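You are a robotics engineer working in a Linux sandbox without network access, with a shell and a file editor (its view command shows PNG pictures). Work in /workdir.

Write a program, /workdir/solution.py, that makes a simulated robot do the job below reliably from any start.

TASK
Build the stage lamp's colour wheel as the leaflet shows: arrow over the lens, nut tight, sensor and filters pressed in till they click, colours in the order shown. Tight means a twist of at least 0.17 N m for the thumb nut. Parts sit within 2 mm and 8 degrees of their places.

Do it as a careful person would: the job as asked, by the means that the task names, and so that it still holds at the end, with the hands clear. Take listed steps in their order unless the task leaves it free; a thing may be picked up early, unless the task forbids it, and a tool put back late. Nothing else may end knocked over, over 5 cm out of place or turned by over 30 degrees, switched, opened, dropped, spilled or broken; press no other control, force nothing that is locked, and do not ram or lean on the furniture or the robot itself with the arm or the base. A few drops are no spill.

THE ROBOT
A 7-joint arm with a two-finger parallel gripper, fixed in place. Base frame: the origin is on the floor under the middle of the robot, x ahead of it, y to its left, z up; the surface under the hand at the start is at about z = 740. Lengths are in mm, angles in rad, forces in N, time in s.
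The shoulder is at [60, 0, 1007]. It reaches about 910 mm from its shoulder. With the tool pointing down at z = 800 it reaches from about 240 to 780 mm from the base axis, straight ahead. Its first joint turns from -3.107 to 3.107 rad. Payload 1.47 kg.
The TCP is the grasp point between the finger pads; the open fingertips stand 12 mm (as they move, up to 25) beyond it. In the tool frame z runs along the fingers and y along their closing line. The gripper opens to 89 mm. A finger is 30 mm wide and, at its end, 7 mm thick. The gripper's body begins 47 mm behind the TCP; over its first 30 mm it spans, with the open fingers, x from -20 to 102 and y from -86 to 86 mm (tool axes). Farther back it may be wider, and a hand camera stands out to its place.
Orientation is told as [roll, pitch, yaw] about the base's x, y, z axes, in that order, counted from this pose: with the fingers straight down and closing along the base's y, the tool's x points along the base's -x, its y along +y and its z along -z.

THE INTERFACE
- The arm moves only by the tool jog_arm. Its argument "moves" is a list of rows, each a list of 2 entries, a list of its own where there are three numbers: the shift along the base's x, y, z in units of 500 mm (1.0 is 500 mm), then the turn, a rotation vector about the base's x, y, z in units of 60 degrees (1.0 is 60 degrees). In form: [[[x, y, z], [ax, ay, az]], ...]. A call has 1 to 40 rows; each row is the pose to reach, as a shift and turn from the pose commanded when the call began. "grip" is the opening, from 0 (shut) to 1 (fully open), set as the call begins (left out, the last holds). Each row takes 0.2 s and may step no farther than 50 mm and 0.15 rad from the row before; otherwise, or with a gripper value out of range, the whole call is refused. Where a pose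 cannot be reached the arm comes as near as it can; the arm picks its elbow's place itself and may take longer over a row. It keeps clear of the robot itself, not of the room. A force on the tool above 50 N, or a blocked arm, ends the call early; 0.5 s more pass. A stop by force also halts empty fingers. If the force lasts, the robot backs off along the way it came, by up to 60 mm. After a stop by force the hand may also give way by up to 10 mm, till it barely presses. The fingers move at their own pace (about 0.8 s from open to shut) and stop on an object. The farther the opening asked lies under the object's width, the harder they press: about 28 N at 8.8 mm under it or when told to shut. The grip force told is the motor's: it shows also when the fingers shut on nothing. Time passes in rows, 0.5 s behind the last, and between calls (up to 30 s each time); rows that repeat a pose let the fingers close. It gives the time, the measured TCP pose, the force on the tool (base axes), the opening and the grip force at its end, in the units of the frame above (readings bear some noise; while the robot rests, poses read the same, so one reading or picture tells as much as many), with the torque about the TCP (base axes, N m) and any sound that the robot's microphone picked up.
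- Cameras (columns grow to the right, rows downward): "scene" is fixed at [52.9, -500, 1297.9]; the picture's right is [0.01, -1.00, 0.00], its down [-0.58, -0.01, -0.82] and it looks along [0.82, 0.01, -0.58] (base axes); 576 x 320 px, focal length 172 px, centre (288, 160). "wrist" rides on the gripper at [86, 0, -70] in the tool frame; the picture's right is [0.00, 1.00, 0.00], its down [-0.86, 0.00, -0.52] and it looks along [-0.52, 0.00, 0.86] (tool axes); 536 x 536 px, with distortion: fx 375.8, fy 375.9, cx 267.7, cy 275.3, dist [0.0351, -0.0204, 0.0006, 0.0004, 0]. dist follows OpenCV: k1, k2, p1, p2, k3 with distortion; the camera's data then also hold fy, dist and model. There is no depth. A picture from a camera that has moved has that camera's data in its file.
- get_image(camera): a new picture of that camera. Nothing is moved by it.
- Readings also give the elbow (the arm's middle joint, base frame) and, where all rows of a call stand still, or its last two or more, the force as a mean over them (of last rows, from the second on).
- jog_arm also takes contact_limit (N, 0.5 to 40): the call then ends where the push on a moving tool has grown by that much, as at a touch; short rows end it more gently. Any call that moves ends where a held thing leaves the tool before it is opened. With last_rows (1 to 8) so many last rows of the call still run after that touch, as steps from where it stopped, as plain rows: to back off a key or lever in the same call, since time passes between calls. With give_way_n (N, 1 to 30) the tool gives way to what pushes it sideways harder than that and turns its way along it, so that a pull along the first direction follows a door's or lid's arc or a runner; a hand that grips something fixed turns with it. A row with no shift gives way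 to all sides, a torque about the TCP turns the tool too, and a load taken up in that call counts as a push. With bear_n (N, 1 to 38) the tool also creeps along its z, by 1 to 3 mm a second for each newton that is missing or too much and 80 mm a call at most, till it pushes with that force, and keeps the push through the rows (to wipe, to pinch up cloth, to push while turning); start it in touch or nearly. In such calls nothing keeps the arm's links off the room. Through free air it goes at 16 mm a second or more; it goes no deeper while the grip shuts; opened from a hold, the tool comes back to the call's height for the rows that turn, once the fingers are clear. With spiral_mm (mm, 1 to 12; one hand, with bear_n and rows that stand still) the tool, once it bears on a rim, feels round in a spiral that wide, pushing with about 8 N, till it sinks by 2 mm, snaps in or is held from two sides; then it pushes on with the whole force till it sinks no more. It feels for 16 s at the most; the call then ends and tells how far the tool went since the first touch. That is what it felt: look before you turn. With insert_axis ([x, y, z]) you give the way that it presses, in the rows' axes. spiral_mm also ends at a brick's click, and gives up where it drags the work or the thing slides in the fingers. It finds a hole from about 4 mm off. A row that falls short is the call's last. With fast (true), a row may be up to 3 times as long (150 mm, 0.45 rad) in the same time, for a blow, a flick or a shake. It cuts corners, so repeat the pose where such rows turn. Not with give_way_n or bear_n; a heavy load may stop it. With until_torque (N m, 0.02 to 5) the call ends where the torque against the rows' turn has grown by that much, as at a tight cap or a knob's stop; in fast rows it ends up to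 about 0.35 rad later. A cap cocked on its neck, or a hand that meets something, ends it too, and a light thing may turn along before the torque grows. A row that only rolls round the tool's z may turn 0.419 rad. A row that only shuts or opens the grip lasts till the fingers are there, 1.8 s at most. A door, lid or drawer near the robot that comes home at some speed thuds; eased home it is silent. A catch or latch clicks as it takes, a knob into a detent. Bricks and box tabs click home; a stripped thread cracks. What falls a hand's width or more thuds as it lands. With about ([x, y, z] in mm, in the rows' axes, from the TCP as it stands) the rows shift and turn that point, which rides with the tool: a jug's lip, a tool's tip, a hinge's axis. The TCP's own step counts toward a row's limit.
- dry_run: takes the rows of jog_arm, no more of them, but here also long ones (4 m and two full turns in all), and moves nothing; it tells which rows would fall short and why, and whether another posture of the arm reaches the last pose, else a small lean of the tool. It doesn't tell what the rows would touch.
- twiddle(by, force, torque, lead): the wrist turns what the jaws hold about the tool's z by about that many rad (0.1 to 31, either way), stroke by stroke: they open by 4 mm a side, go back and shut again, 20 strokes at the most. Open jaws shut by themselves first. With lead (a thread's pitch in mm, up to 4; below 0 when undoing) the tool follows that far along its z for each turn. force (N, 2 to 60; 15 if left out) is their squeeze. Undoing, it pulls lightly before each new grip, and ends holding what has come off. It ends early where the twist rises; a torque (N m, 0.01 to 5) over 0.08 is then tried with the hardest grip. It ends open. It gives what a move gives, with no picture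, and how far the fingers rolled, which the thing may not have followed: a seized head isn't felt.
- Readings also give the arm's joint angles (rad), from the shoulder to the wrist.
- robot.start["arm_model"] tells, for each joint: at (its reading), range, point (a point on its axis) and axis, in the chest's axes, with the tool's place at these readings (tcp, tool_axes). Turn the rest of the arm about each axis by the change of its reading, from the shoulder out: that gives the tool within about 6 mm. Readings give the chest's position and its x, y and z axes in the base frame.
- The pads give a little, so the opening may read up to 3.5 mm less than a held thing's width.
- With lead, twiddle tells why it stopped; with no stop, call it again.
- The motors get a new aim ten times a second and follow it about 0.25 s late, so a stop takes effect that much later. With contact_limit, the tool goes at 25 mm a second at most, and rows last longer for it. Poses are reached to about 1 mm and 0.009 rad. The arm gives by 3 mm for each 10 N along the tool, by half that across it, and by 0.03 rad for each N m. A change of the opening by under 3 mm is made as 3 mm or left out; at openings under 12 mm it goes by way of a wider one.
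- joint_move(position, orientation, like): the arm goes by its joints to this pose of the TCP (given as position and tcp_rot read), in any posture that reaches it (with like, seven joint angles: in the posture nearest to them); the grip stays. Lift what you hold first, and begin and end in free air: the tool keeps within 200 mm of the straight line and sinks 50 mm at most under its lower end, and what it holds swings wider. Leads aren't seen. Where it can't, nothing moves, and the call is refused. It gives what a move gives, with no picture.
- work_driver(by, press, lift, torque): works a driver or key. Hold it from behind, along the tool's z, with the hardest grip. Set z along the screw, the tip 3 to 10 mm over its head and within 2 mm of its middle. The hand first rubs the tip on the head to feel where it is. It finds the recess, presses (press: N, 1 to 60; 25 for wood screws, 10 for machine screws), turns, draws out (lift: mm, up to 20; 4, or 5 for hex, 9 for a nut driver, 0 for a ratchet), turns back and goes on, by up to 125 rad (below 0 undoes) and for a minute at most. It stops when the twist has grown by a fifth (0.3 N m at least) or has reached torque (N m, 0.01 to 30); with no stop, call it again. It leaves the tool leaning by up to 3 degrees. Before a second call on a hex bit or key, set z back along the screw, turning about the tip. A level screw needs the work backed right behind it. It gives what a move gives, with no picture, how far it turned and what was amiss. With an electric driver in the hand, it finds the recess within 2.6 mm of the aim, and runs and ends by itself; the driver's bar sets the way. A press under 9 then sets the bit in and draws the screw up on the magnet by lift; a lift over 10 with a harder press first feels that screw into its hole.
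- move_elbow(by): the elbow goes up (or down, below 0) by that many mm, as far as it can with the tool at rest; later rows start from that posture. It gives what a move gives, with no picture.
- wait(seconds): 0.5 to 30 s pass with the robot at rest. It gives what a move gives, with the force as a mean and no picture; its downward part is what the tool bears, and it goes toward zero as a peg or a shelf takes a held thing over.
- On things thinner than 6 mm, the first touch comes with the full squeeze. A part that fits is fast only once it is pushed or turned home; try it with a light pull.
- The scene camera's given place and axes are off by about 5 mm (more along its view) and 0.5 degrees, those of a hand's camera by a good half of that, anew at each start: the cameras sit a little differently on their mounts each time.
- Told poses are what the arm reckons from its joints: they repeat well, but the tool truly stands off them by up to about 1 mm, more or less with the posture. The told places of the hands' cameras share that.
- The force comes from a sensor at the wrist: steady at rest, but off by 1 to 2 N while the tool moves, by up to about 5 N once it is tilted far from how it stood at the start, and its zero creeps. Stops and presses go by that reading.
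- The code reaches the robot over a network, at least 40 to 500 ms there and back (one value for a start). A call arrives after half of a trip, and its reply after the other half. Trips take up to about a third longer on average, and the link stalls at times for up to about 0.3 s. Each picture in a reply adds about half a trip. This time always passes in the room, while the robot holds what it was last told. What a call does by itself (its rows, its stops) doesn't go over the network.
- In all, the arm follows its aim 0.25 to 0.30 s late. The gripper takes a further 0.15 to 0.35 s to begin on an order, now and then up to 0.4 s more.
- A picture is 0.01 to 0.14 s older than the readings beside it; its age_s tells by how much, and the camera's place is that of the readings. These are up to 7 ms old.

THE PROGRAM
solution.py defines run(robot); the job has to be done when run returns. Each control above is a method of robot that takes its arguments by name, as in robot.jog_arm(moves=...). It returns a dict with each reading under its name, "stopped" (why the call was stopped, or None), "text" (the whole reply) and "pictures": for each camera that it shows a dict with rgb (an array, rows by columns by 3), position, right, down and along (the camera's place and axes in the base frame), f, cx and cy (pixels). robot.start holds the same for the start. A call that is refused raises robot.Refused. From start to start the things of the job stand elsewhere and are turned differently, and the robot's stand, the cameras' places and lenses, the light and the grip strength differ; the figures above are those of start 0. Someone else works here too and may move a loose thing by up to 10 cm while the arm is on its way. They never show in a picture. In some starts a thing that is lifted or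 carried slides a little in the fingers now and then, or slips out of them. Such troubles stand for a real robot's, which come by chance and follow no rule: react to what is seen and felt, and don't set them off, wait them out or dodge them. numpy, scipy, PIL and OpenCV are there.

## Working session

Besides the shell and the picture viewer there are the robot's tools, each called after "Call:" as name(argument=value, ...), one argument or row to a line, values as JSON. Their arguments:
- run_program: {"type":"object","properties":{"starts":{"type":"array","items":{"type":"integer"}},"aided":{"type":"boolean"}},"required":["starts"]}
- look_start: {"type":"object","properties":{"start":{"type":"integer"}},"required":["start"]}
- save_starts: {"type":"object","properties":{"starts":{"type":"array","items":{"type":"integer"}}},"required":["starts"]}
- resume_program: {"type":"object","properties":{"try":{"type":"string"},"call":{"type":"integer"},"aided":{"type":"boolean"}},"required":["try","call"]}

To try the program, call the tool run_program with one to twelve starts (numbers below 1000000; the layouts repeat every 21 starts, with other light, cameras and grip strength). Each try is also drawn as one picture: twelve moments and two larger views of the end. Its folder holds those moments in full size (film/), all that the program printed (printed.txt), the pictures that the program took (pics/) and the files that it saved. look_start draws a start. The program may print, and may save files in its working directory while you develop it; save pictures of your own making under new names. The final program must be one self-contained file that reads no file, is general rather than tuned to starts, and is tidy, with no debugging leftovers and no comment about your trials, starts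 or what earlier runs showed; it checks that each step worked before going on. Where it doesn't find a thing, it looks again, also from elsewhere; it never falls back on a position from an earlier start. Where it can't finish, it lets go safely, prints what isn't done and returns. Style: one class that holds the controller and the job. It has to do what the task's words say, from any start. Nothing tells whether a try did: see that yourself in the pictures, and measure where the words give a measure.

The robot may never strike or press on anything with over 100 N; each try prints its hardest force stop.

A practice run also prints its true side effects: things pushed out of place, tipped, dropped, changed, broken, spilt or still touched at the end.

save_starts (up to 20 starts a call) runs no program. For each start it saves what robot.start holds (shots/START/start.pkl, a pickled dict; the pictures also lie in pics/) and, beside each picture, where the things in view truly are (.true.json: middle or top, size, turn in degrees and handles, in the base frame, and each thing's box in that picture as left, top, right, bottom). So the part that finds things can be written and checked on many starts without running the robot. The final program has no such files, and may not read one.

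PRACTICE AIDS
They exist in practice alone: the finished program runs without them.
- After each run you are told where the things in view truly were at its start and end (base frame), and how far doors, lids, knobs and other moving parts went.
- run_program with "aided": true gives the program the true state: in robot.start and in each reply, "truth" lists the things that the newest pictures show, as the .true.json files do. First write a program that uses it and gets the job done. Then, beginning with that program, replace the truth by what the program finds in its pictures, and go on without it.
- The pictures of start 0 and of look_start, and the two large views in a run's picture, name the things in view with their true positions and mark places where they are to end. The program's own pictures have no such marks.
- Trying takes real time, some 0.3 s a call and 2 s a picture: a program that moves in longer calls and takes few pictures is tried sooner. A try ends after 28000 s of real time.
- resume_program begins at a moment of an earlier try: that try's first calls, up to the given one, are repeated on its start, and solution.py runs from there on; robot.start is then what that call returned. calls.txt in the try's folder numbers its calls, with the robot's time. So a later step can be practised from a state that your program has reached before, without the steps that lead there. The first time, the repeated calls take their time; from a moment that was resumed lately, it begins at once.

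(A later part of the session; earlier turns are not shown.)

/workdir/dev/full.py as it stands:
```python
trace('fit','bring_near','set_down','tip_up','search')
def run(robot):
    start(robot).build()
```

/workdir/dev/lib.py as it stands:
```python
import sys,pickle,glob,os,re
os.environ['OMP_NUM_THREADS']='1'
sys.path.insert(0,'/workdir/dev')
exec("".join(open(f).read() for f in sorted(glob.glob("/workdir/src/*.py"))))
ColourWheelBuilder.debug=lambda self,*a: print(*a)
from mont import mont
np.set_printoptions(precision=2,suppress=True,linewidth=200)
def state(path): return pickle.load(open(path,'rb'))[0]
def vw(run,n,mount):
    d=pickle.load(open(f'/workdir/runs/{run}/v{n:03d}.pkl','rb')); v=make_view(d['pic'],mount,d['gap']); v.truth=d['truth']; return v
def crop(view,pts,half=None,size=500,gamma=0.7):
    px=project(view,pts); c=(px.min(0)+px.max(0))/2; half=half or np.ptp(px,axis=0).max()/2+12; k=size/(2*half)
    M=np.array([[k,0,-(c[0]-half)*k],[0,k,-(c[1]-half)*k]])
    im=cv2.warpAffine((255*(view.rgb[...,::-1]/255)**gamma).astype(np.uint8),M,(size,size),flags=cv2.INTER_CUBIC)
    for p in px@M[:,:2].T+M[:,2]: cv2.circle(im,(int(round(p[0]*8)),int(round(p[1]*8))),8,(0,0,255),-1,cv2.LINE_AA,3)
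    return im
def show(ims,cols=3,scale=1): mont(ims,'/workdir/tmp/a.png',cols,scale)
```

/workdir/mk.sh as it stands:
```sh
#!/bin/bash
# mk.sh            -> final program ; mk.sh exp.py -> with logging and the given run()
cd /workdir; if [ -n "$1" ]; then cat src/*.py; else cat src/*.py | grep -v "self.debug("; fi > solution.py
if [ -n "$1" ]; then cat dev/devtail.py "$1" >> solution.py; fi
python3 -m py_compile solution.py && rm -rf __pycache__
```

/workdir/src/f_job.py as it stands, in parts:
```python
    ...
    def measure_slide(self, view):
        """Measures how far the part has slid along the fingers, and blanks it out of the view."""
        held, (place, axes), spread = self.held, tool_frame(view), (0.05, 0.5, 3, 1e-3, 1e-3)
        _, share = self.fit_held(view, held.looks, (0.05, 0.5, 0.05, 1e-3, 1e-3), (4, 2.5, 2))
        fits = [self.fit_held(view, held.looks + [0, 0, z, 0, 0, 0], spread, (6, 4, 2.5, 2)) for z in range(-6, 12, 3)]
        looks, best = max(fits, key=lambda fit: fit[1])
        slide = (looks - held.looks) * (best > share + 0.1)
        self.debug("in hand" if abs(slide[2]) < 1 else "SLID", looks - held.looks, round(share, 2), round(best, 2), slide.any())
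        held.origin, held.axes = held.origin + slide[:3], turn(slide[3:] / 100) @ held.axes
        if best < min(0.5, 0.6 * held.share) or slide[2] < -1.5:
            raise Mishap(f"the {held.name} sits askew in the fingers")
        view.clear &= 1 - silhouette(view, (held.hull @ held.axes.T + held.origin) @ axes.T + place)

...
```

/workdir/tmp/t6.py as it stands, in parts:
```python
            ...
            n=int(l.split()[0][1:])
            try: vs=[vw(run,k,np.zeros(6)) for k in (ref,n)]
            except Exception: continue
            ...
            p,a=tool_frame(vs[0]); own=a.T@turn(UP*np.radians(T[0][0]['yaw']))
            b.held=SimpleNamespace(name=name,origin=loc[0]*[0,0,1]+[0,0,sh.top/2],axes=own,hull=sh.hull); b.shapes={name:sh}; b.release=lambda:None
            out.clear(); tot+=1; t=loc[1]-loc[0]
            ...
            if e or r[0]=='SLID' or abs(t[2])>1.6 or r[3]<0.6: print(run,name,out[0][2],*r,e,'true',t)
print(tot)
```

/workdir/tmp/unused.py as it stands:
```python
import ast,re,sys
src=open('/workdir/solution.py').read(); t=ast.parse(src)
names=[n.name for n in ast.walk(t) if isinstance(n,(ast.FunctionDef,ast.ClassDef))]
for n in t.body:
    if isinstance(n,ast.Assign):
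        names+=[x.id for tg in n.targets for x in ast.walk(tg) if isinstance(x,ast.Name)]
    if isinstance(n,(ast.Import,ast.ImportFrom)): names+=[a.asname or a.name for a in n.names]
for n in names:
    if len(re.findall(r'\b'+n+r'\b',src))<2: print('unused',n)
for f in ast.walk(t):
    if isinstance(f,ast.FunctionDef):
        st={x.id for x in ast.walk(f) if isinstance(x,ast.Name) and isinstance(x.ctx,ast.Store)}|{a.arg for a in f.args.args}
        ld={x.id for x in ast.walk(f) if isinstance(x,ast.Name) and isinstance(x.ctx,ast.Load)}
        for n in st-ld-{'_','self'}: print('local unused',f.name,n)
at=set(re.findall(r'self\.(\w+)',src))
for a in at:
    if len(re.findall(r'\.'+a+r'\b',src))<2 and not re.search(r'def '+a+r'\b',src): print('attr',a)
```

```bash
cd /workdir && sed -i 's/b.release=lambda:None/b.release=lambda:None; b.look=lambda:vs[0]/' tmp/t6.py && time python3 tmp/t6.py | cut -c1-190
```

```text
019_start1 barrel REF [('reference', array([ 1.29, -0.02,  0.09, -0.  , -0.03, -0.  ]), np.float64(0.21))]
019_start1 sensor REF [('reference', array([ 2.81, -0.25,  0.22, -0.  , -0.04, -0.3 ]), np.float64(0.32))]
019_start1 disc REF [('reference', array([-0.67, -1.9 ,  6.89,  0.01,  0.3 ,  0.83]), np.float64(0.98))]
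019_start1 collar REF [('reference', array([-1.21,  0.01, -0.23,  0.  ,  0.02, -0.  ]), np.float64(0.23))]
019_start1 nut REF [('reference', array([-1.37,  0.2 , -0.44,  0.  ,  0.02, -0.  ]), np.float64(0.3))]
019_start1 green REF [('reference', array([-1.57,  0.46, -0.31,  0.  ,  0.01, -0.  ]), np.float64(0.27))]
019_start1 yellow REF [('reference', array([-0.38,  0.31,  0.15,  0.  ,  0.01, -0.  ]), np.float64(0.19))]
019_start1 orange REF [('reference', array([ 0.05,  0.4 , -0.  ,  0.  , -0.01, -0.  ]), np.float64(0.2))]
019_start1 red REF [('reference', array([-0.77,  0.4 , -0.13, -0.  ,  0.  , -0.  ]), np.float64(0.21))]
019_start1 pink REF [('reference', array([ 0.35,  0.52,  0.41,  0.  ,  0.01, -0.  ]), np.float64(0.2))]
019_start1 purple REF [('reference', array([-1.19,  0.47, -0.19,  0.  ,  0.  , -0.  ]), np.float64(0.3))]
019_start1 blue REF [('reference', array([ 0.13,  0.46,  0.03,  0.  , -0.01,  0.  ]), np.float64(0.16))]
019_start1 teal REF [('reference', array([-0.57,  0.45, -0.09,  0.  , -0.01,  0.  ]), np.float64(0.28))]
019_start10 barrel REF [('reference', array([-1.12, -1.39,  0.28,  0.  , -0.01, -0.  ]), np.float64(0.45))]
019_start10 green REF [('reference', array([-1.34, -1.96,  1.95, -0.  ,  0.11, -0.  ]), np.float64(0.36))]
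019_start10 orange REF [('reference', array([-0.03, -0.98,  0.07,  0.  ,  0.01, -0.  ]), np.float64(0.42))]
019_start10 red REF [('reference', array([ 0.11, -0.71,  0.08,  0.  ,  0.03, -0.  ]), np.float64(0.36))]
019_start10 pink REF [('reference', array([ 0.27, -0.42,  0.74,  0.  ,  0.05, -0.  ]), np.float64(0.48))]
019_start10 purple REF [('reference', array([-0.11, -0.06,  0.38, -0.  ,  0.05, -0.  ]), np.float64(0.4))]
019_start10 blue REF [('reference', array([-0.42,  0.05,  0.4 , -0.  ,  0.03,  0.  ]), np.float64(0.4))]
019_start10 teal REF [('reference', array([ 0.17, -0.81,  0.52,  0.  ,  0.03,  0.  ]), np.float64(0.37))]
019_start4 barrel REF [('reference', array([ 0.08, -0.23,  1.12, -0.  ,  0.11, -0.  ]), np.float64(0.25))]
019_start4 sensor 0.52 in hand [ 0.   -0.27  0.05 -0.    0.   -0.18] 0.53 0.53 False  true [ 0.64 -1.04 -0.18]
019_start4 disc REF [('reference', array([ 1.12, -0.19,  4.36,  0.02, -0.02, -0.23]), np.float64(0.99))]
019_start4 collar REF [('reference', array([-2.66, -0.03, -0.33,  0.  ,  0.04,  0.  ]), np.float64(0.34))]
019_start4 nut REF [('reference', array([-3.07,  0.56, -0.2 ,  0.  , -0.01, -0.  ]), np.float64(0.27))]
019_start4 green REF [('reference', array([ 0.11, -0.6 ,  0.41, -0.  ,  0.  , -0.  ]), np.float64(0.22))]
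019_start4 yellow REF [('reference', array([ 0.12, -0.35,  1.21, -0.  ,  0.04, -0.  ]), np.float64(0.34))]
019_start4 orange REF [('reference', array([ 0.99,  0.08,  0.89,  0.  ,  0.03, -0.  ]), np.float64(0.29))]
019_start4 red REF [('reference', array([ 0.91,  0.19,  0.93,  0.  ,  0.  , -0.  ]), np.float64(0.25))]
019_start4 pink REF [('reference', array([ 0.58,  0.09,  0.98, -0.  ,  0.05,  0.  ]), np.float64(0.23))]
019_start4 purple REF [('reference', array([-0.44,  0.22,  0.86,  0.  ,  0.03, -0.  ]), np.float64(0.17))]
019_start4 blue REF [('reference', array([ 0.14, -0.02,  0.83, -0.  ,  0.  , -0.  ]), np.float64(0.27))]
019_start4 teal REF [('reference', array([ 0.7 , -0.47,  1.06, -0.  ,  0.06, -0.  ]), np.float64(0.24))]
019_start5 barrel REF [('reference', array([-2.08,  0.63,  3.67, -0.  ,  0.57, -0.  ]), np.float64(1.0))]
019_start5 sensor 0.69 in hand [-0.    0.87  1.06  0.   -0.    0.35] 0.5 0.52 False  true [0.07 0.47 0.43]
019_start5 disc REF [('reference', array([-1.93,  0.64,  4.09,  0.  ,  0.29, -0.2 ]), np.float64(1.0))]
019_start5 green REF [('reference', array([-1.2 ,  0.59,  3.52, -0.  ,  0.32, -0.  ]), np.float64(0.74))]
019_start6 barrel REF [('reference', array([ 1.42, -0.26,  0.73,  0.  ,  0.  ,  0.  ]), np.float64(0.29))]
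019_start6 sensor REF [('reference', array([-1.63, -0.11, -1.04, -0.  ,  0.03,  0.82]), np.float64(0.1))]
019_start6 disc REF [('reference', array([-0.36, -0.17,  0.69,  0.  , -0.03,  1.19]), np.float64(0.08))]
019_start6 collar REF [('reference', array([-0.02, -0.23, -0.07, -0.  ,  0.02, -0.  ]), np.float64(0.22))]
019_start6 nut REF [('reference', array([-1.71, -0.93, -0.23,  0.  ,  0.01, -0.  ]), np.float64(0.4))]
019_start8 disc REF [('reference', array([ 3.57, -0.29, -1.28, -0.  ,  0.32, -0.14]), np.float64(0.99))]
019_start9 yellow 0.61 SLID [ 0.01  0.06 -1.24 -0.   -0.    0.  ] 0.56 0.79 True  true [ 0.44 -0.19  0.5 ]
022_start13 teal 0.62 SLID [ 0.01 -0.04 -1.36 -0.   -0.   -0.  ] 0.49 0.79 True  true [ 0.44  0.91 -0.95]
022_start14 sensor 0.83 SLID [-0.    0.75  2.95  0.    0.   -1.55] 0.42 0.86 True  true [-1.51 -0.71  2.55]
022_start15 green REF [('reference', array([ 0.81,  0.2 , -0.14,  0.  ,  0.01,  0.  ]), np.float64(0.37))]
022_start15 yellow REF [('reference', array([ 0.19, -0.3 ,  1.03,  0.  ,  0.03, -0.  ]), np.float64(0.34))]
022_start15 orange REF [('reference', array([ 0.56, -0.17,  0.44,  0.  ,  0.01,  0.  ]), np.float64(0.34))]
022_start15 red REF [('reference', array([ 0.46, -0.08,  0.37, -0.  ,  0.01, -0.  ]), np.float64(0.32))]
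022_start15 pink REF [('reference', array([-0.33, -0.07,  0.71,  0.  ,  0.04,  0.  ]), np.float64(0.35))]
022_start15 blue REF [('reference', array([ 0.07, -0.24,  0.42,  0.  ,  0.02,  0.  ]), np.float64(0.36))]
022_start15 teal REF [('reference', array([ 0.92, -0.02,  0.2 ,  0.  ,  0.  , -0.  ]), np.float64(0.39))]
022_start16 barrel REF [('reference', array([-0.32, -0.35,  0.86, -0.  ,  0.03, -0.  ]), np.float64(0.36))]
022_start16 sensor 0.69 in hand [-0.02  0.25  0.35  0.   -0.    0.46] 0.58 0.53 False  true [0.55 0.86 0.47]
022_start16 collar REF [('reference', array([ 0.55, -0.09,  0.14,  0.  , -0.02, -0.  ]), np.float64(0.19))]
022_start16 nut REF [('reference', array([ 2.09,  0.68,  0.44,  0.  ,  0.  , -0.  ]), np.float64(0.3))]
022_start16 green REF [('reference', array([ 0.54,  0.02,  1.04, -0.  ,  0.05,  0.  ]), np.float64(0.34))]
022_start16 yellow REF [('reference', array([ 0.49, -0.16,  0.99, -0.  ,  0.04,  0.  ]), np.float64(0.38))]
022_start16 orange REF [('reference', array([ 0.37,  0.07,  1.  , -0.  ,  0.04, -0.  ]), np.float64(0.4))]
022_start16 red REF [('reference', array([ 0.49, -0.07,  0.69, -0.  ,  0.04, -0.  ]), np.float64(0.39))]
022_start16 pink REF [('reference', array([ 0.42,  0.02,  0.84, -0.  ,  0.02, -0.  ]), np.float64(0.34))]
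022_start16 purple REF [('reference', array([ 0.82,  0.07,  1.11, -0.  ,  0.05, -0.  ]), np.float64(0.34))]
022_start16 blue REF [('reference', array([ 0.43, -0.11,  0.99, -0.  ,  0.03, -0.  ]), np.float64(0.36))]
022_start16 teal REF [('reference', array([ 0.46, -0.01,  0.77, -0.  ,  0.03,  0.  ]), np.float64(0.32))]
022_start17 barrel REF [('reference', array([ 3.87,  1.09, -3.44,  0.  ,  0.17, -0.  ]), np.float64(0.91))]
022_start17 disc REF [('reference', array([ 3.74,  1.06, -3.94,  0.01,  0.08,  0.14]), np.float64(0.99))]
022_start18 nut 0.96 SLID [-0.01 -0.01  2.01 -0.    0.    0.  ] 0.16 0.98 True  true [-0.44 -0.03  2.63]
022_start19 barrel REF [('reference', array([ 4.09,  0.05, -5.72, -0.  , -0.04,  0.  ]), np.float64(0.92))]
022_start19 sensor REF [('reference', array([ 2.83,  0.28, -4.17,  0.  ,  0.74,  0.76]), np.float64(0.76))]
022_start19 disc REF [('reference', array([ 4.32,  0.  , -5.65, -0.  , -0.58,  1.36]), np.float64(0.7))]
022_start19 green REF [('reference', array([ 3.3 ,  0.09, -3.78, -0.  , -0.34, -0.  ]), np.float64(0.7))]
022_start19 orange 0.52 SLID [-0.    0.07  1.24 -0.    0.    0.  ] 0.47 0.68 True  true [-0.75  1.14 -0.26]
022_start19 purple 0.52 in hand [-0.    0.03  0.18 -0.    0.   -0.  ] 0.56 0.56 False  true [-0.27  0.09 -0.43]
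022_start19 blue REF [('reference', array([ 3.07,  0.06, -3.73,  0.  , -0.29, -0.  ]), np.float64(0.74))]
022_start19 teal REF [('reference', array([ 3.66,  0.14, -3.5 , -0.  , -0.26,  0.  ]), np.float64(0.59))]
023_start21 barrel REF [('reference', array([-2.64, -1.87,  4.09, -0.  ,  0.54,  0.  ]), np.float64(0.94))]
023_start23 barrel REF [('reference', array([-0.73, -0.22,  1.54, -0.  ,  0.08,  0.  ]), np.float64(0.35))]
023_start27 barrel REF [('reference', array([ 0.85, -0.58,  0.3 , -0.  ,  0.02, -0.  ]), np.float64(0.33))]
023_start30 barrel REF [('reference', array([ 0.92, -0.58, -0.62,  0.  , -0.02, -0.  ]), np.float64(0.22))]
034_start42 barrel REF [('reference', array([-0.05, -0.01,  0.18, -0.  ,  0.04, -0.  ]), np.float64(0.26))]
034_start43 barrel REF [('reference', array([ 0.43, -0.37,  0.98, -0.  ,  0.11, -0.  ]), np.float64(0.25))]
034_start43 sensor REF [('reference', array([ 1.07, -0.53,  0.1 , -0.  , -0.02,  2.22]), np.float64(0.3))]
034_start43 disc REF [('reference', array([ 0.01,  0.55,  4.55, -0.01,  0.17,  1.08]), np.float64(0.99))]
034_start43 collar REF [('reference', array([-2.21,  0.7 , -0.11,  0.  ,  0.03,  0.  ]), np.float64(0.41))]
034_start43 nut REF [('reference', array([-0.31, -0.07, -0.07, -0.  , -0.  ,  0.  ]), np.float64(0.16))]
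034_start43 green REF [('reference', array([-2.11,  0.39,  0.58, -0.  ,  0.05,  0.  ]), np.float64(0.38))]
034_start43 yellow REF [('reference', array([ 0.23, -0.3 ,  0.85,  0.  ,  0.01,  0.  ]), np.float64(0.27))]
034_start43 orange REF [('reference', array([-0.71,  0.02,  0.6 ,  0.  ,  0.01,  0.  ]), np.float64(0.21))]
034_start43 red REF [('reference', array([ 0.21, -0.77,  0.03,  0.  ,  0.01, -0.  ]), np.float64(0.26))]
034_start43 pink REF [('reference', array([-1.45,  0.34,  0.58,  0.  , -0.01,  0.  ]), np.float64(0.26))]
034_start43 purple REF [('reference', array([-0.06,  0.02,  0.73,  0.  ,  0.03,  0.  ]), np.float64(0.31))]
034_start43 blue REF [('reference', array([ 0.18, -0.  ,  1.37, -0.  ,  0.09,  0.  ]), np.float64(0.26))]
034_start43 teal REF [('reference', array([0.41, 0.26, 0.56, 0.  , 0.03, 0.  ]), np.float64(0.25))]
034_start44 barrel REF [('reference', array([ 1.28,  0.56,  0.47, -0.  ,  0.03,  0.  ]), np.float64(0.36))]
034_start44 sensor 0.56 in hand [-0.01 -0.09  0.49 -0.    0.    0.18] 0.52 0.57 False  true [-0.04 -1.14  0.55]
034_start44 disc REF [('reference', array([ 2.22,  2.54,  1.78,  0.  ,  0.35, -0.12]), np.float64(0.35))]
034_start44 collar REF [('reference', array([-0.26, -0.45, -0.03, -0.  ,  0.01, -0.  ]), np.float64(0.21))]
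034_start44 nut REF [('reference', array([-0.46,  0.11, -0.03,  0.  , -0.  ,  0.  ]), np.float64(0.15))]
034_start44 green REF [('reference', array([ 1.29,  0.91,  0.9 ,  0.  ,  0.04, -0.  ]), np.float64(0.38))]
034_start44 yellow REF [('reference', array([ 0.92,  0.68,  1.08,  0.  ,  0.01, -0.  ]), np.float64(0.31))]
034_start44 orange REF [('reference', array([ 0.7 ,  0.44,  0.8 , -0.  ,  0.03,  0.  ]), np.float64(0.32))]
034_start44 red REF [('reference', array([-0.04,  0.13,  0.49,  0.  ,  0.03,  0.  ]), np.float64(0.25))]
034_start44 pink REF [('reference', array([1.04, 0.53, 0.82, 0.  , 0.  , 0.  ]), np.float64(0.25))]
034_start44 purple REF [('reference', array([0.53, 0.35, 0.7 , 0.  , 0.01, 0.  ]), np.float64(0.18))]
034_start44 blue REF [('reference', array([ 0.24,  0.38,  1.09,  0.  ,  0.05, -0.  ]), np.float64(0.27))]
034_start44 teal REF [('reference', array([ 1.01,  0.79,  0.77, -0.  ,  0.02,  0.  ]), np.float64(0.36))]
034_start45 disc 0.98 SLID [ 0.02  0.03  5.19 -0.    0.   -2.04] 0.13 0.99 True  true [-0.53 -0.16  5.07]
034_start45 green REF [('reference', array([-0.34,  0.57, -0.32,  0.  , -0.  , -0.  ]), np.float64(0.39))]
034_start45 orange REF [('reference', array([-0.58,  0.63, -0.12,  0.  , -0.  , -0.  ]), np.float64(0.39))]
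034_start45 pink 0.56 SLID [ 0.01 -0.12 -1.3  -0.   -0.    0.  ] 0.6 0.81 True  true [ 0.36 -0.22  0.05]
034_start45 purple 0.53 SLID [ 0.01 -0.08 -1.26 -0.   -0.   -0.  ] 0.5 0.8 True  true [ 0.04 -0.3  -0.07]
034_start45 blue 0.62 SLID [ 0.01 -0.08 -1.58 -0.   -0.   -0.  ] 0.66 0.79 True MISHAP true [ 0.13  0.14 -0.94]
034_start46 barrel REF [('reference', array([ 0.13, -0.12,  0.71, -0.  ,  0.07,  0.  ]), np.float64(0.37))]
034_start46 sensor REF [('reference', array([-0.55,  0.54,  0.78,  0.  , -0.02, -0.2 ]), np.float64(0.29))]
034_start46 collar REF [('reference', array([-2.81, -0.26, -0.07,  0.  ,  0.03,  0.  ]), np.float64(0.42))]
034_start46 nut REF [('reference', array([-0.57,  0.27,  0.01, -0.  ,  0.02, -0.  ]), np.float64(0.16))]
034_start46 green REF [('reference', array([-0.02, -0.33,  0.93, -0.  ,  0.07,  0.  ]), np.float64(0.37))]
034_start46 yellow REF [('reference', array([ 0.21, -0.05,  1.06, -0.  ,  0.02, -0.  ]), np.float64(0.45))]
034_start46 orange REF [('reference', array([ 0.43, -0.08,  1.02, -0.  ,  0.05,  0.  ]), np.float64(0.34))]
034_start46 red REF [('reference', array([ 0.75, -0.19,  0.91,  0.  ,  0.05,  0.  ]), np.float64(0.37))]
034_start46 pink REF [('reference', array([ 0.41, -0.28,  0.96,  0.  ,  0.05, -0.  ]), np.float64(0.35))]
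034_start46 purple REF [('reference', array([-0.35, -0.23,  1.22, -0.  ,  0.05,  0.  ]), np.float64(0.29))]
034_start46 blue REF [('reference', array([ 0.05, -0.14,  1.21, -0.  ,  0.05,  0.  ]), np.float64(0.34))]
034_start46 teal REF [('reference', array([ 0.3 , -0.69,  1.07,  0.  ,  0.06,  0.  ]), np.float64(0.29))]
034_start47 barrel REF [('reference', array([-1.01,  0.4 ,  0.19,  0.  , -0.08, -0.  ]), np.float64(0.36))]
034_start47 nut REF [('reference', array([-2.2 , -0.68, -0.58, -0.  ,  0.  ,  0.  ]), np.float64(0.34))]
034_start47 green REF [('reference', array([-1.23,  0.56, -0.05, -0.  , -0.  , -0.  ]), np.float64(0.38))]
034_start47 yellow REF [('reference', array([-1.23,  0.35, -0.12, -0.  ,  0.03,  0.  ]), np.float64(0.4))]
034_start47 orange REF [('reference', array([-0.55,  0.34, -0.18,  0.  , -0.01, -0.  ]), np.float64(0.36))]
034_start47 red REF [('reference', array([-0.7 , -0.11,  0.19, -0.  ,  0.05,  0.  ]), np.float64(0.38))]
034_start47 pink REF [('reference', array([-1.26,  0.49,  0.09, -0.  , -0.  ,  0.  ]), np.float64(0.4))]
034_start47 purple REF [('reference', array([-1.38,  0.53,  0.14, -0.  ,  0.03, -0.  ]), np.float64(0.4))]
034_start47 blue REF [('reference', array([-0.59, -0.37, -0.26,  0.  ,  0.01, -0.  ]), np.float64(0.46))]
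034_start47 teal REF [('reference', array([-1.21,  0.44,  0.18, -0.  ,  0.01, -0.  ]), np.float64(0.38))]
034_start49 barrel REF [('reference', array([ 0.28, -0.42,  0.  ,  0.  ,  0.01,  0.  ]), np.float64(0.29))]
034_start49 disc 0.51 in hand [ 0.04 -1.04 -0.79  0.    0.    0.42] 0.37 0.41 False  true [ 0.33  0.94 -0.29]
034_start49 collar REF [('reference', array([ 1.32, -1.36, -0.17, -0.  , -0.02, -0.  ]), np.float64(0.22))]
034_start49 nut REF [('reference', array([ 0.23, -2.46, -0.23, -0.  , -0.01, -0.  ]), np.float64(0.34))]
034_start49 green REF [('reference', array([ 1.  , -0.55, -0.31,  0.  , -0.02, -0.  ]), np.float64(0.32))]
034_start49 yellow REF [('reference', array([ 0.53, -0.58, -0.14,  0.  ,  0.  ,  0.  ]), np.float64(0.32))]
034_start49 orange REF [('reference', array([ 0.4 , -0.48, -0.52,  0.  ,  0.  , -0.  ]), np.float64(0.34))]
034_start49 red REF [('reference', array([ 0.39, -0.53, -0.5 , -0.  , -0.  ,  0.  ]), np.float64(0.27))]
034_start49 pink REF [('reference', array([ 0.17, -0.59, -0.06,  0.  ,  0.01, -0.  ]), np.float64(0.33))]
034_start49 purple REF [('reference', array([ 0.74, -0.41, -0.26, -0.  , -0.02,  0.  ]), np.float64(0.39))]
034_start49 blue REF [('reference', array([ 0.99, -0.78, -0.71,  0.  , -0.04,  0.  ]), np.float64(0.39))]
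034_start49 teal REF [('reference', array([ 0.76, -0.42, -0.26, -0.  , -0.01,  0.  ]), np.float64(0.43))]
034_start50 barrel REF [('reference', array([-0.19,  0.01, -0.13,  0.  , -0.  , -0.  ]), np.float64(0.2))]
034_start50 sensor REF [('reference', array([-0.2 ,  0.45,  0.48,  0.  ,  0.  ,  1.45]), np.float64(0.09))]
034_start50 disc REF [('reference', array([ 0.52,  0.53,  1.05, -0.  , -0.01, -1.22]), np.float64(0.13))]
034_start50 collar REF [('reference', array([ 0.78,  0.67, -0.05, -0.  , -0.01, -0.  ]), np.float64(0.41))]
034_start50 nut REF [('reference', array([-0.77,  0.81, -0.1 ,  0.  ,  0.02, -0.  ]), np.float64(0.4))]
034_start50 green REF [('reference', array([-1.56,  0.32,  0.08, -0.  , -0.  ,  0.  ]), np.float64(0.31))]
034_start50 yellow REF [('reference', array([ 0.42,  0.25,  0.25, -0.  ,  0.  ,  0.  ]), np.float64(0.37))]
034_start50 orange REF [('reference', array([-1.03,  0.57,  0.41, -0.  ,  0.02,  0.  ]), np.float64(0.32))]
034_start50 red REF [('reference', array([-1.77,  0.44,  0.4 , -0.  ,  0.01,  0.  ]), np.float64(0.4))]
034_start50 pink REF [('reference', array([ 0.35, -0.  ,  0.22,  0.  , -0.01,  0.  ]), np.float64(0.32))]
034_start50 purple REF [('reference', array([ 0.37, -0.4 , -0.25,  0.  ,  0.01, -0.  ]), np.float64(0.27))]
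034_start50 blue REF [('reference', array([-1.08, -0.58, -0.14, -0.  , -0.  ,  0.  ]), np.float64(0.3))]
034_start50 teal REF [('reference', array([-1.09, -0.32,  0.21, -0.  ,  0.04, -0.  ]), np.float64(0.27))]
034_start51 red REF [('reference', array([ 0.4 , -0.3 ,  0.42,  0.  ,  0.04,  0.  ]), np.float64(0.34))]
034_start51 purple REF [('reference', array([ 0.55,  1.75,  0.07,  0.  , -0.05, -0.  ]), np.float64(0.43))]
034_start51 blue REF [('reference', array([-0.04,  1.8 ,  0.16,  0.  , -0.02,  0.  ]), np.float64(0.47))]
034_start52 purple 0.79 SLID [ 0.01 -0.04 -3.99 -0.   -0.   -0.  ] 0.24 0.97 True MISHAP true [-1.16 -0.01 -3.39]
034_start6 barrel REF [('reference', array([ 1.26, -0.28,  0.49, -0.  ,  0.03,  0.  ]), np.float64(0.27))]
034_start6 sensor REF [('reference', array([ 0.75, -0.25,  0.19, -0.  , -0.01, -0.7 ]), np.float64(0.15))]
034_start6 disc REF [('reference', array([ 2.79, -0.92,  1.02,  0.  ,  0.11,  1.42]), np.float64(0.13))]
034_start6 collar REF [('reference', array([-0.25, -0.75, -0.58, -0.  , -0.01, -0.  ]), np.float64(0.24))]
034_start6 nut REF [('reference', array([-2.13, -0.95, -0.22,  0.  ,  0.01,  0.  ]), np.float64(0.46))]
034_start6 green REF [('reference', array([-0.02,  0.15,  0.55,  0.  , -0.  ,  0.  ]), np.float64(0.23))]
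034_start6 yellow REF [('reference', array([-0.58, -0.56,  0.51,  0.  , -0.02, -0.  ]), np.float64(0.32))]
034_start6 orange REF [('reference', array([-1.  , -0.59,  0.76, -0.  , -0.01, -0.  ]), np.float64(0.27))]
034_start6 red REF [('reference', array([-1.03, -0.79,  0.49, -0.  ,  0.02, -0.  ]), np.float64(0.26))]
034_start6 pink REF [('reference', array([-1.2 , -0.28, -0.01,  0.  ,  0.  , -0.  ]), np.float64(0.27))]
034_start6 purple REF [('reference', array([-1.43, -0.45,  0.13,  0.  ,  0.01, -0.  ]), np.float64(0.29))]
034_start6 blue REF [('reference', array([-1.35, -0.79,  0.65,  0.  , -0.  ,  0.  ]), np.float64(0.36))]
034_start6 teal REF [('reference', array([-1.52, -0.82,  0.12, -0.  , -0.02,  0.  ]), np.float64(0.29))]
336
real	0m29.742s
user	0m27.329s
sys	0m1.472s
```

```bash
cd /workdir && sed -i 's/origin=loc\[0\]\*\[0,0,1\]+\[0,0,sh.top\/2\]/origin=np.array([0,0,tip_length(vs[0].gap+0.7)+sh.holds[0][0][2]])/; s/except Mishap as e: print(run,name,.REF.,out); continue/except Mishap as e: ths.append(run); continue/; s/^print(tot)/print(tot,len(ths),sorted(set(ths)))/' tmp/t6.py && sed -i 's/(best > share + 0.1)$/(best > share + 0.2)/' src/f_job.py && python3 tmp/t6.py | cut -c1-190 | tail -30
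```

```text
019_start4 sensor 0.68 in hand [ 0.   -0.27 -0.15 -0.    0.   -0.5 ] 0.69 0.53 False  true [ 0.64 -1.04 -0.18]
019_start5 sensor 0.69 in hand [-0.02  0.31  0.31  0.   -0.   -0.01] 0.5 0.5 False  true [0.07 0.47 0.43]
019_start9 sensor 0.71 in hand [ 0.   -0.13 -1.28 -0.    0.   -0.04] 0.58 0.59 False  true [-0.43 -1.38 -0.49]
022_start11 sensor 0.84 in hand [0.01 0.05 0.02 0.   0.   0.31] 0.6 0.58 False  true [-0.05  0.5   0.19]
022_start14 sensor 0.83 SLID [-0.    0.75  2.95  0.    0.   -1.49] 0.41 0.87 True  true [-1.51 -0.71  2.55]
022_start15 sensor 0.74 in hand [-0.01  0.8   0.18  0.   -0.    0.22] 0.51 0.52 False  true [ 1.12  0.83 -0.01]
022_start18 nut 0.96 SLID [-0.    0.    2.01 -0.    0.    0.  ] 0.17 0.97 True  true [-0.44 -0.03  2.63]
022_start19 pink 0.56 in hand [ 0.01 -0.02 -0.09 -0.    0.    0.  ] 0.59 0.58 False  true [ 0.07 -0.25 -0.42]
022_start19 purple 0.51 in hand [-0.    0.06  0.23 -0.    0.    0.  ] 0.54 0.55 False  true [-0.27  0.09 -0.43]
022_start19 blue 0.59 in hand [-0.    0.29 -0.05 -0.    0.    0.  ] 0.6 0.56 False  true [-0.38 -0.09 -0.24]
034_start44 sensor 0.54 in hand [-0.01 -0.01  0.49  0.    0.    0.23] 0.52 0.56 False  true [-0.04 -1.14  0.55]
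034_start45 disc 0.98 SLID [ 0.02  0.03  5.19 -0.    0.   -2.04] 0.13 0.99 True  true [-0.53 -0.16  5.07]
034_start45 purple 0.53 SLID [ 0.01 -0.08 -1.28 -0.   -0.   -0.  ] 0.5 0.79 True  true [ 0.04 -0.3  -0.07]
034_start49 disc 0.52 in hand [ 0.07 -0.85 -0.65  0.    0.    0.4 ] 0.37 0.41 False  true [ 0.33  0.94 -0.29]
034_start52 red 0.66 SLID [ 0.01  0.   -1.18  0.   -0.    0.  ] 0.49 0.81 True  true [ 0.39 -2.1   0.25]
034_start52 purple 0.76 SLID [ 0.01 -0.03 -4.    0.   -0.   -0.  ] 0.25 0.97 True MISHAP true [-1.16 -0.01 -3.39]
336 154 ['019_start1', '019_start10', '019_start4', '019_start6', '019_start8', '019_start9', '022_start15', '022_start16', '022_start17', '022_start19', '023_start21', '023_start23', '023_s
```

```bash
cd /workdir && sed -i "s#vw(run,k,np.zeros(6))#vw(run,k,state(f'/workdir/runs/{run}/state_prep.pkl')['mount'])#" tmp/t6.py && python3 tmp/t6.py | cut -c1-190 | tail -30; grep -h " reference " runs/034*/log.txt | awk '{print $NF}' | sort -n | head -12 | tr '\n' ' '
```

```text
022_start14 sensor 0.83 SLID [-0.    0.73  2.99  0.   -0.   -1.28] 0.4 0.87 True  true [-1.51 -0.71  2.55]
022_start15 yellow 0.66 SLID [ 0.01  0.01 -1.14 -0.   -0.    0.  ] 0.56 0.82 True  true [-0.29  1.02 -0.39]
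022_start18 nut 0.96 SLID [ 0.    0.02  2.01 -0.    0.    0.  ] 0.16 0.96 True  true [-0.44 -0.03  2.63]
023_start30 barrel 0.97 SLID [ 0.    0.04  4.06  0.    0.   -0.  ] 0.27 0.98 True  true [-0.94  0.43  3.89]
034_start45 disc 0.98 SLID [ 0.01  0.03  5.2  -0.    0.   -2.03] 0.13 0.99 True  true [-0.53 -0.16  5.07]
034_start50 barrel 0.99 SLID [ 0.01 -0.02  4.69  0.    0.   -0.  ] 0.21 0.98 True  true [-0.7   0.    4.19]
034_start52 purple 0.84 SLID [ 0.   -0.06 -3.98 -0.   -0.    0.  ] 0.27 0.94 True MISHAP true [-1.16 -0.01 -3.39]
034_start6 disc 0.87 SLID [-0.03 -0.06  6.2   0.    0.    2.89] 0.11 0.77 True  true [-2.16  0.64  6.  ]
336 1 ['034_start50']
0.57 0.58 0.61 0.63 0.63 0.66 0.69 0.69 0.69 0.71 0.71 0.71 
```

```bash
cd /workdir && ./mk.sh && python3 tmp/unused.py && awk 'length>120' solution.py | wc -l; ./mk.sh dev/full.py; echo ok
```

```text
unused __init__
0
ok
```

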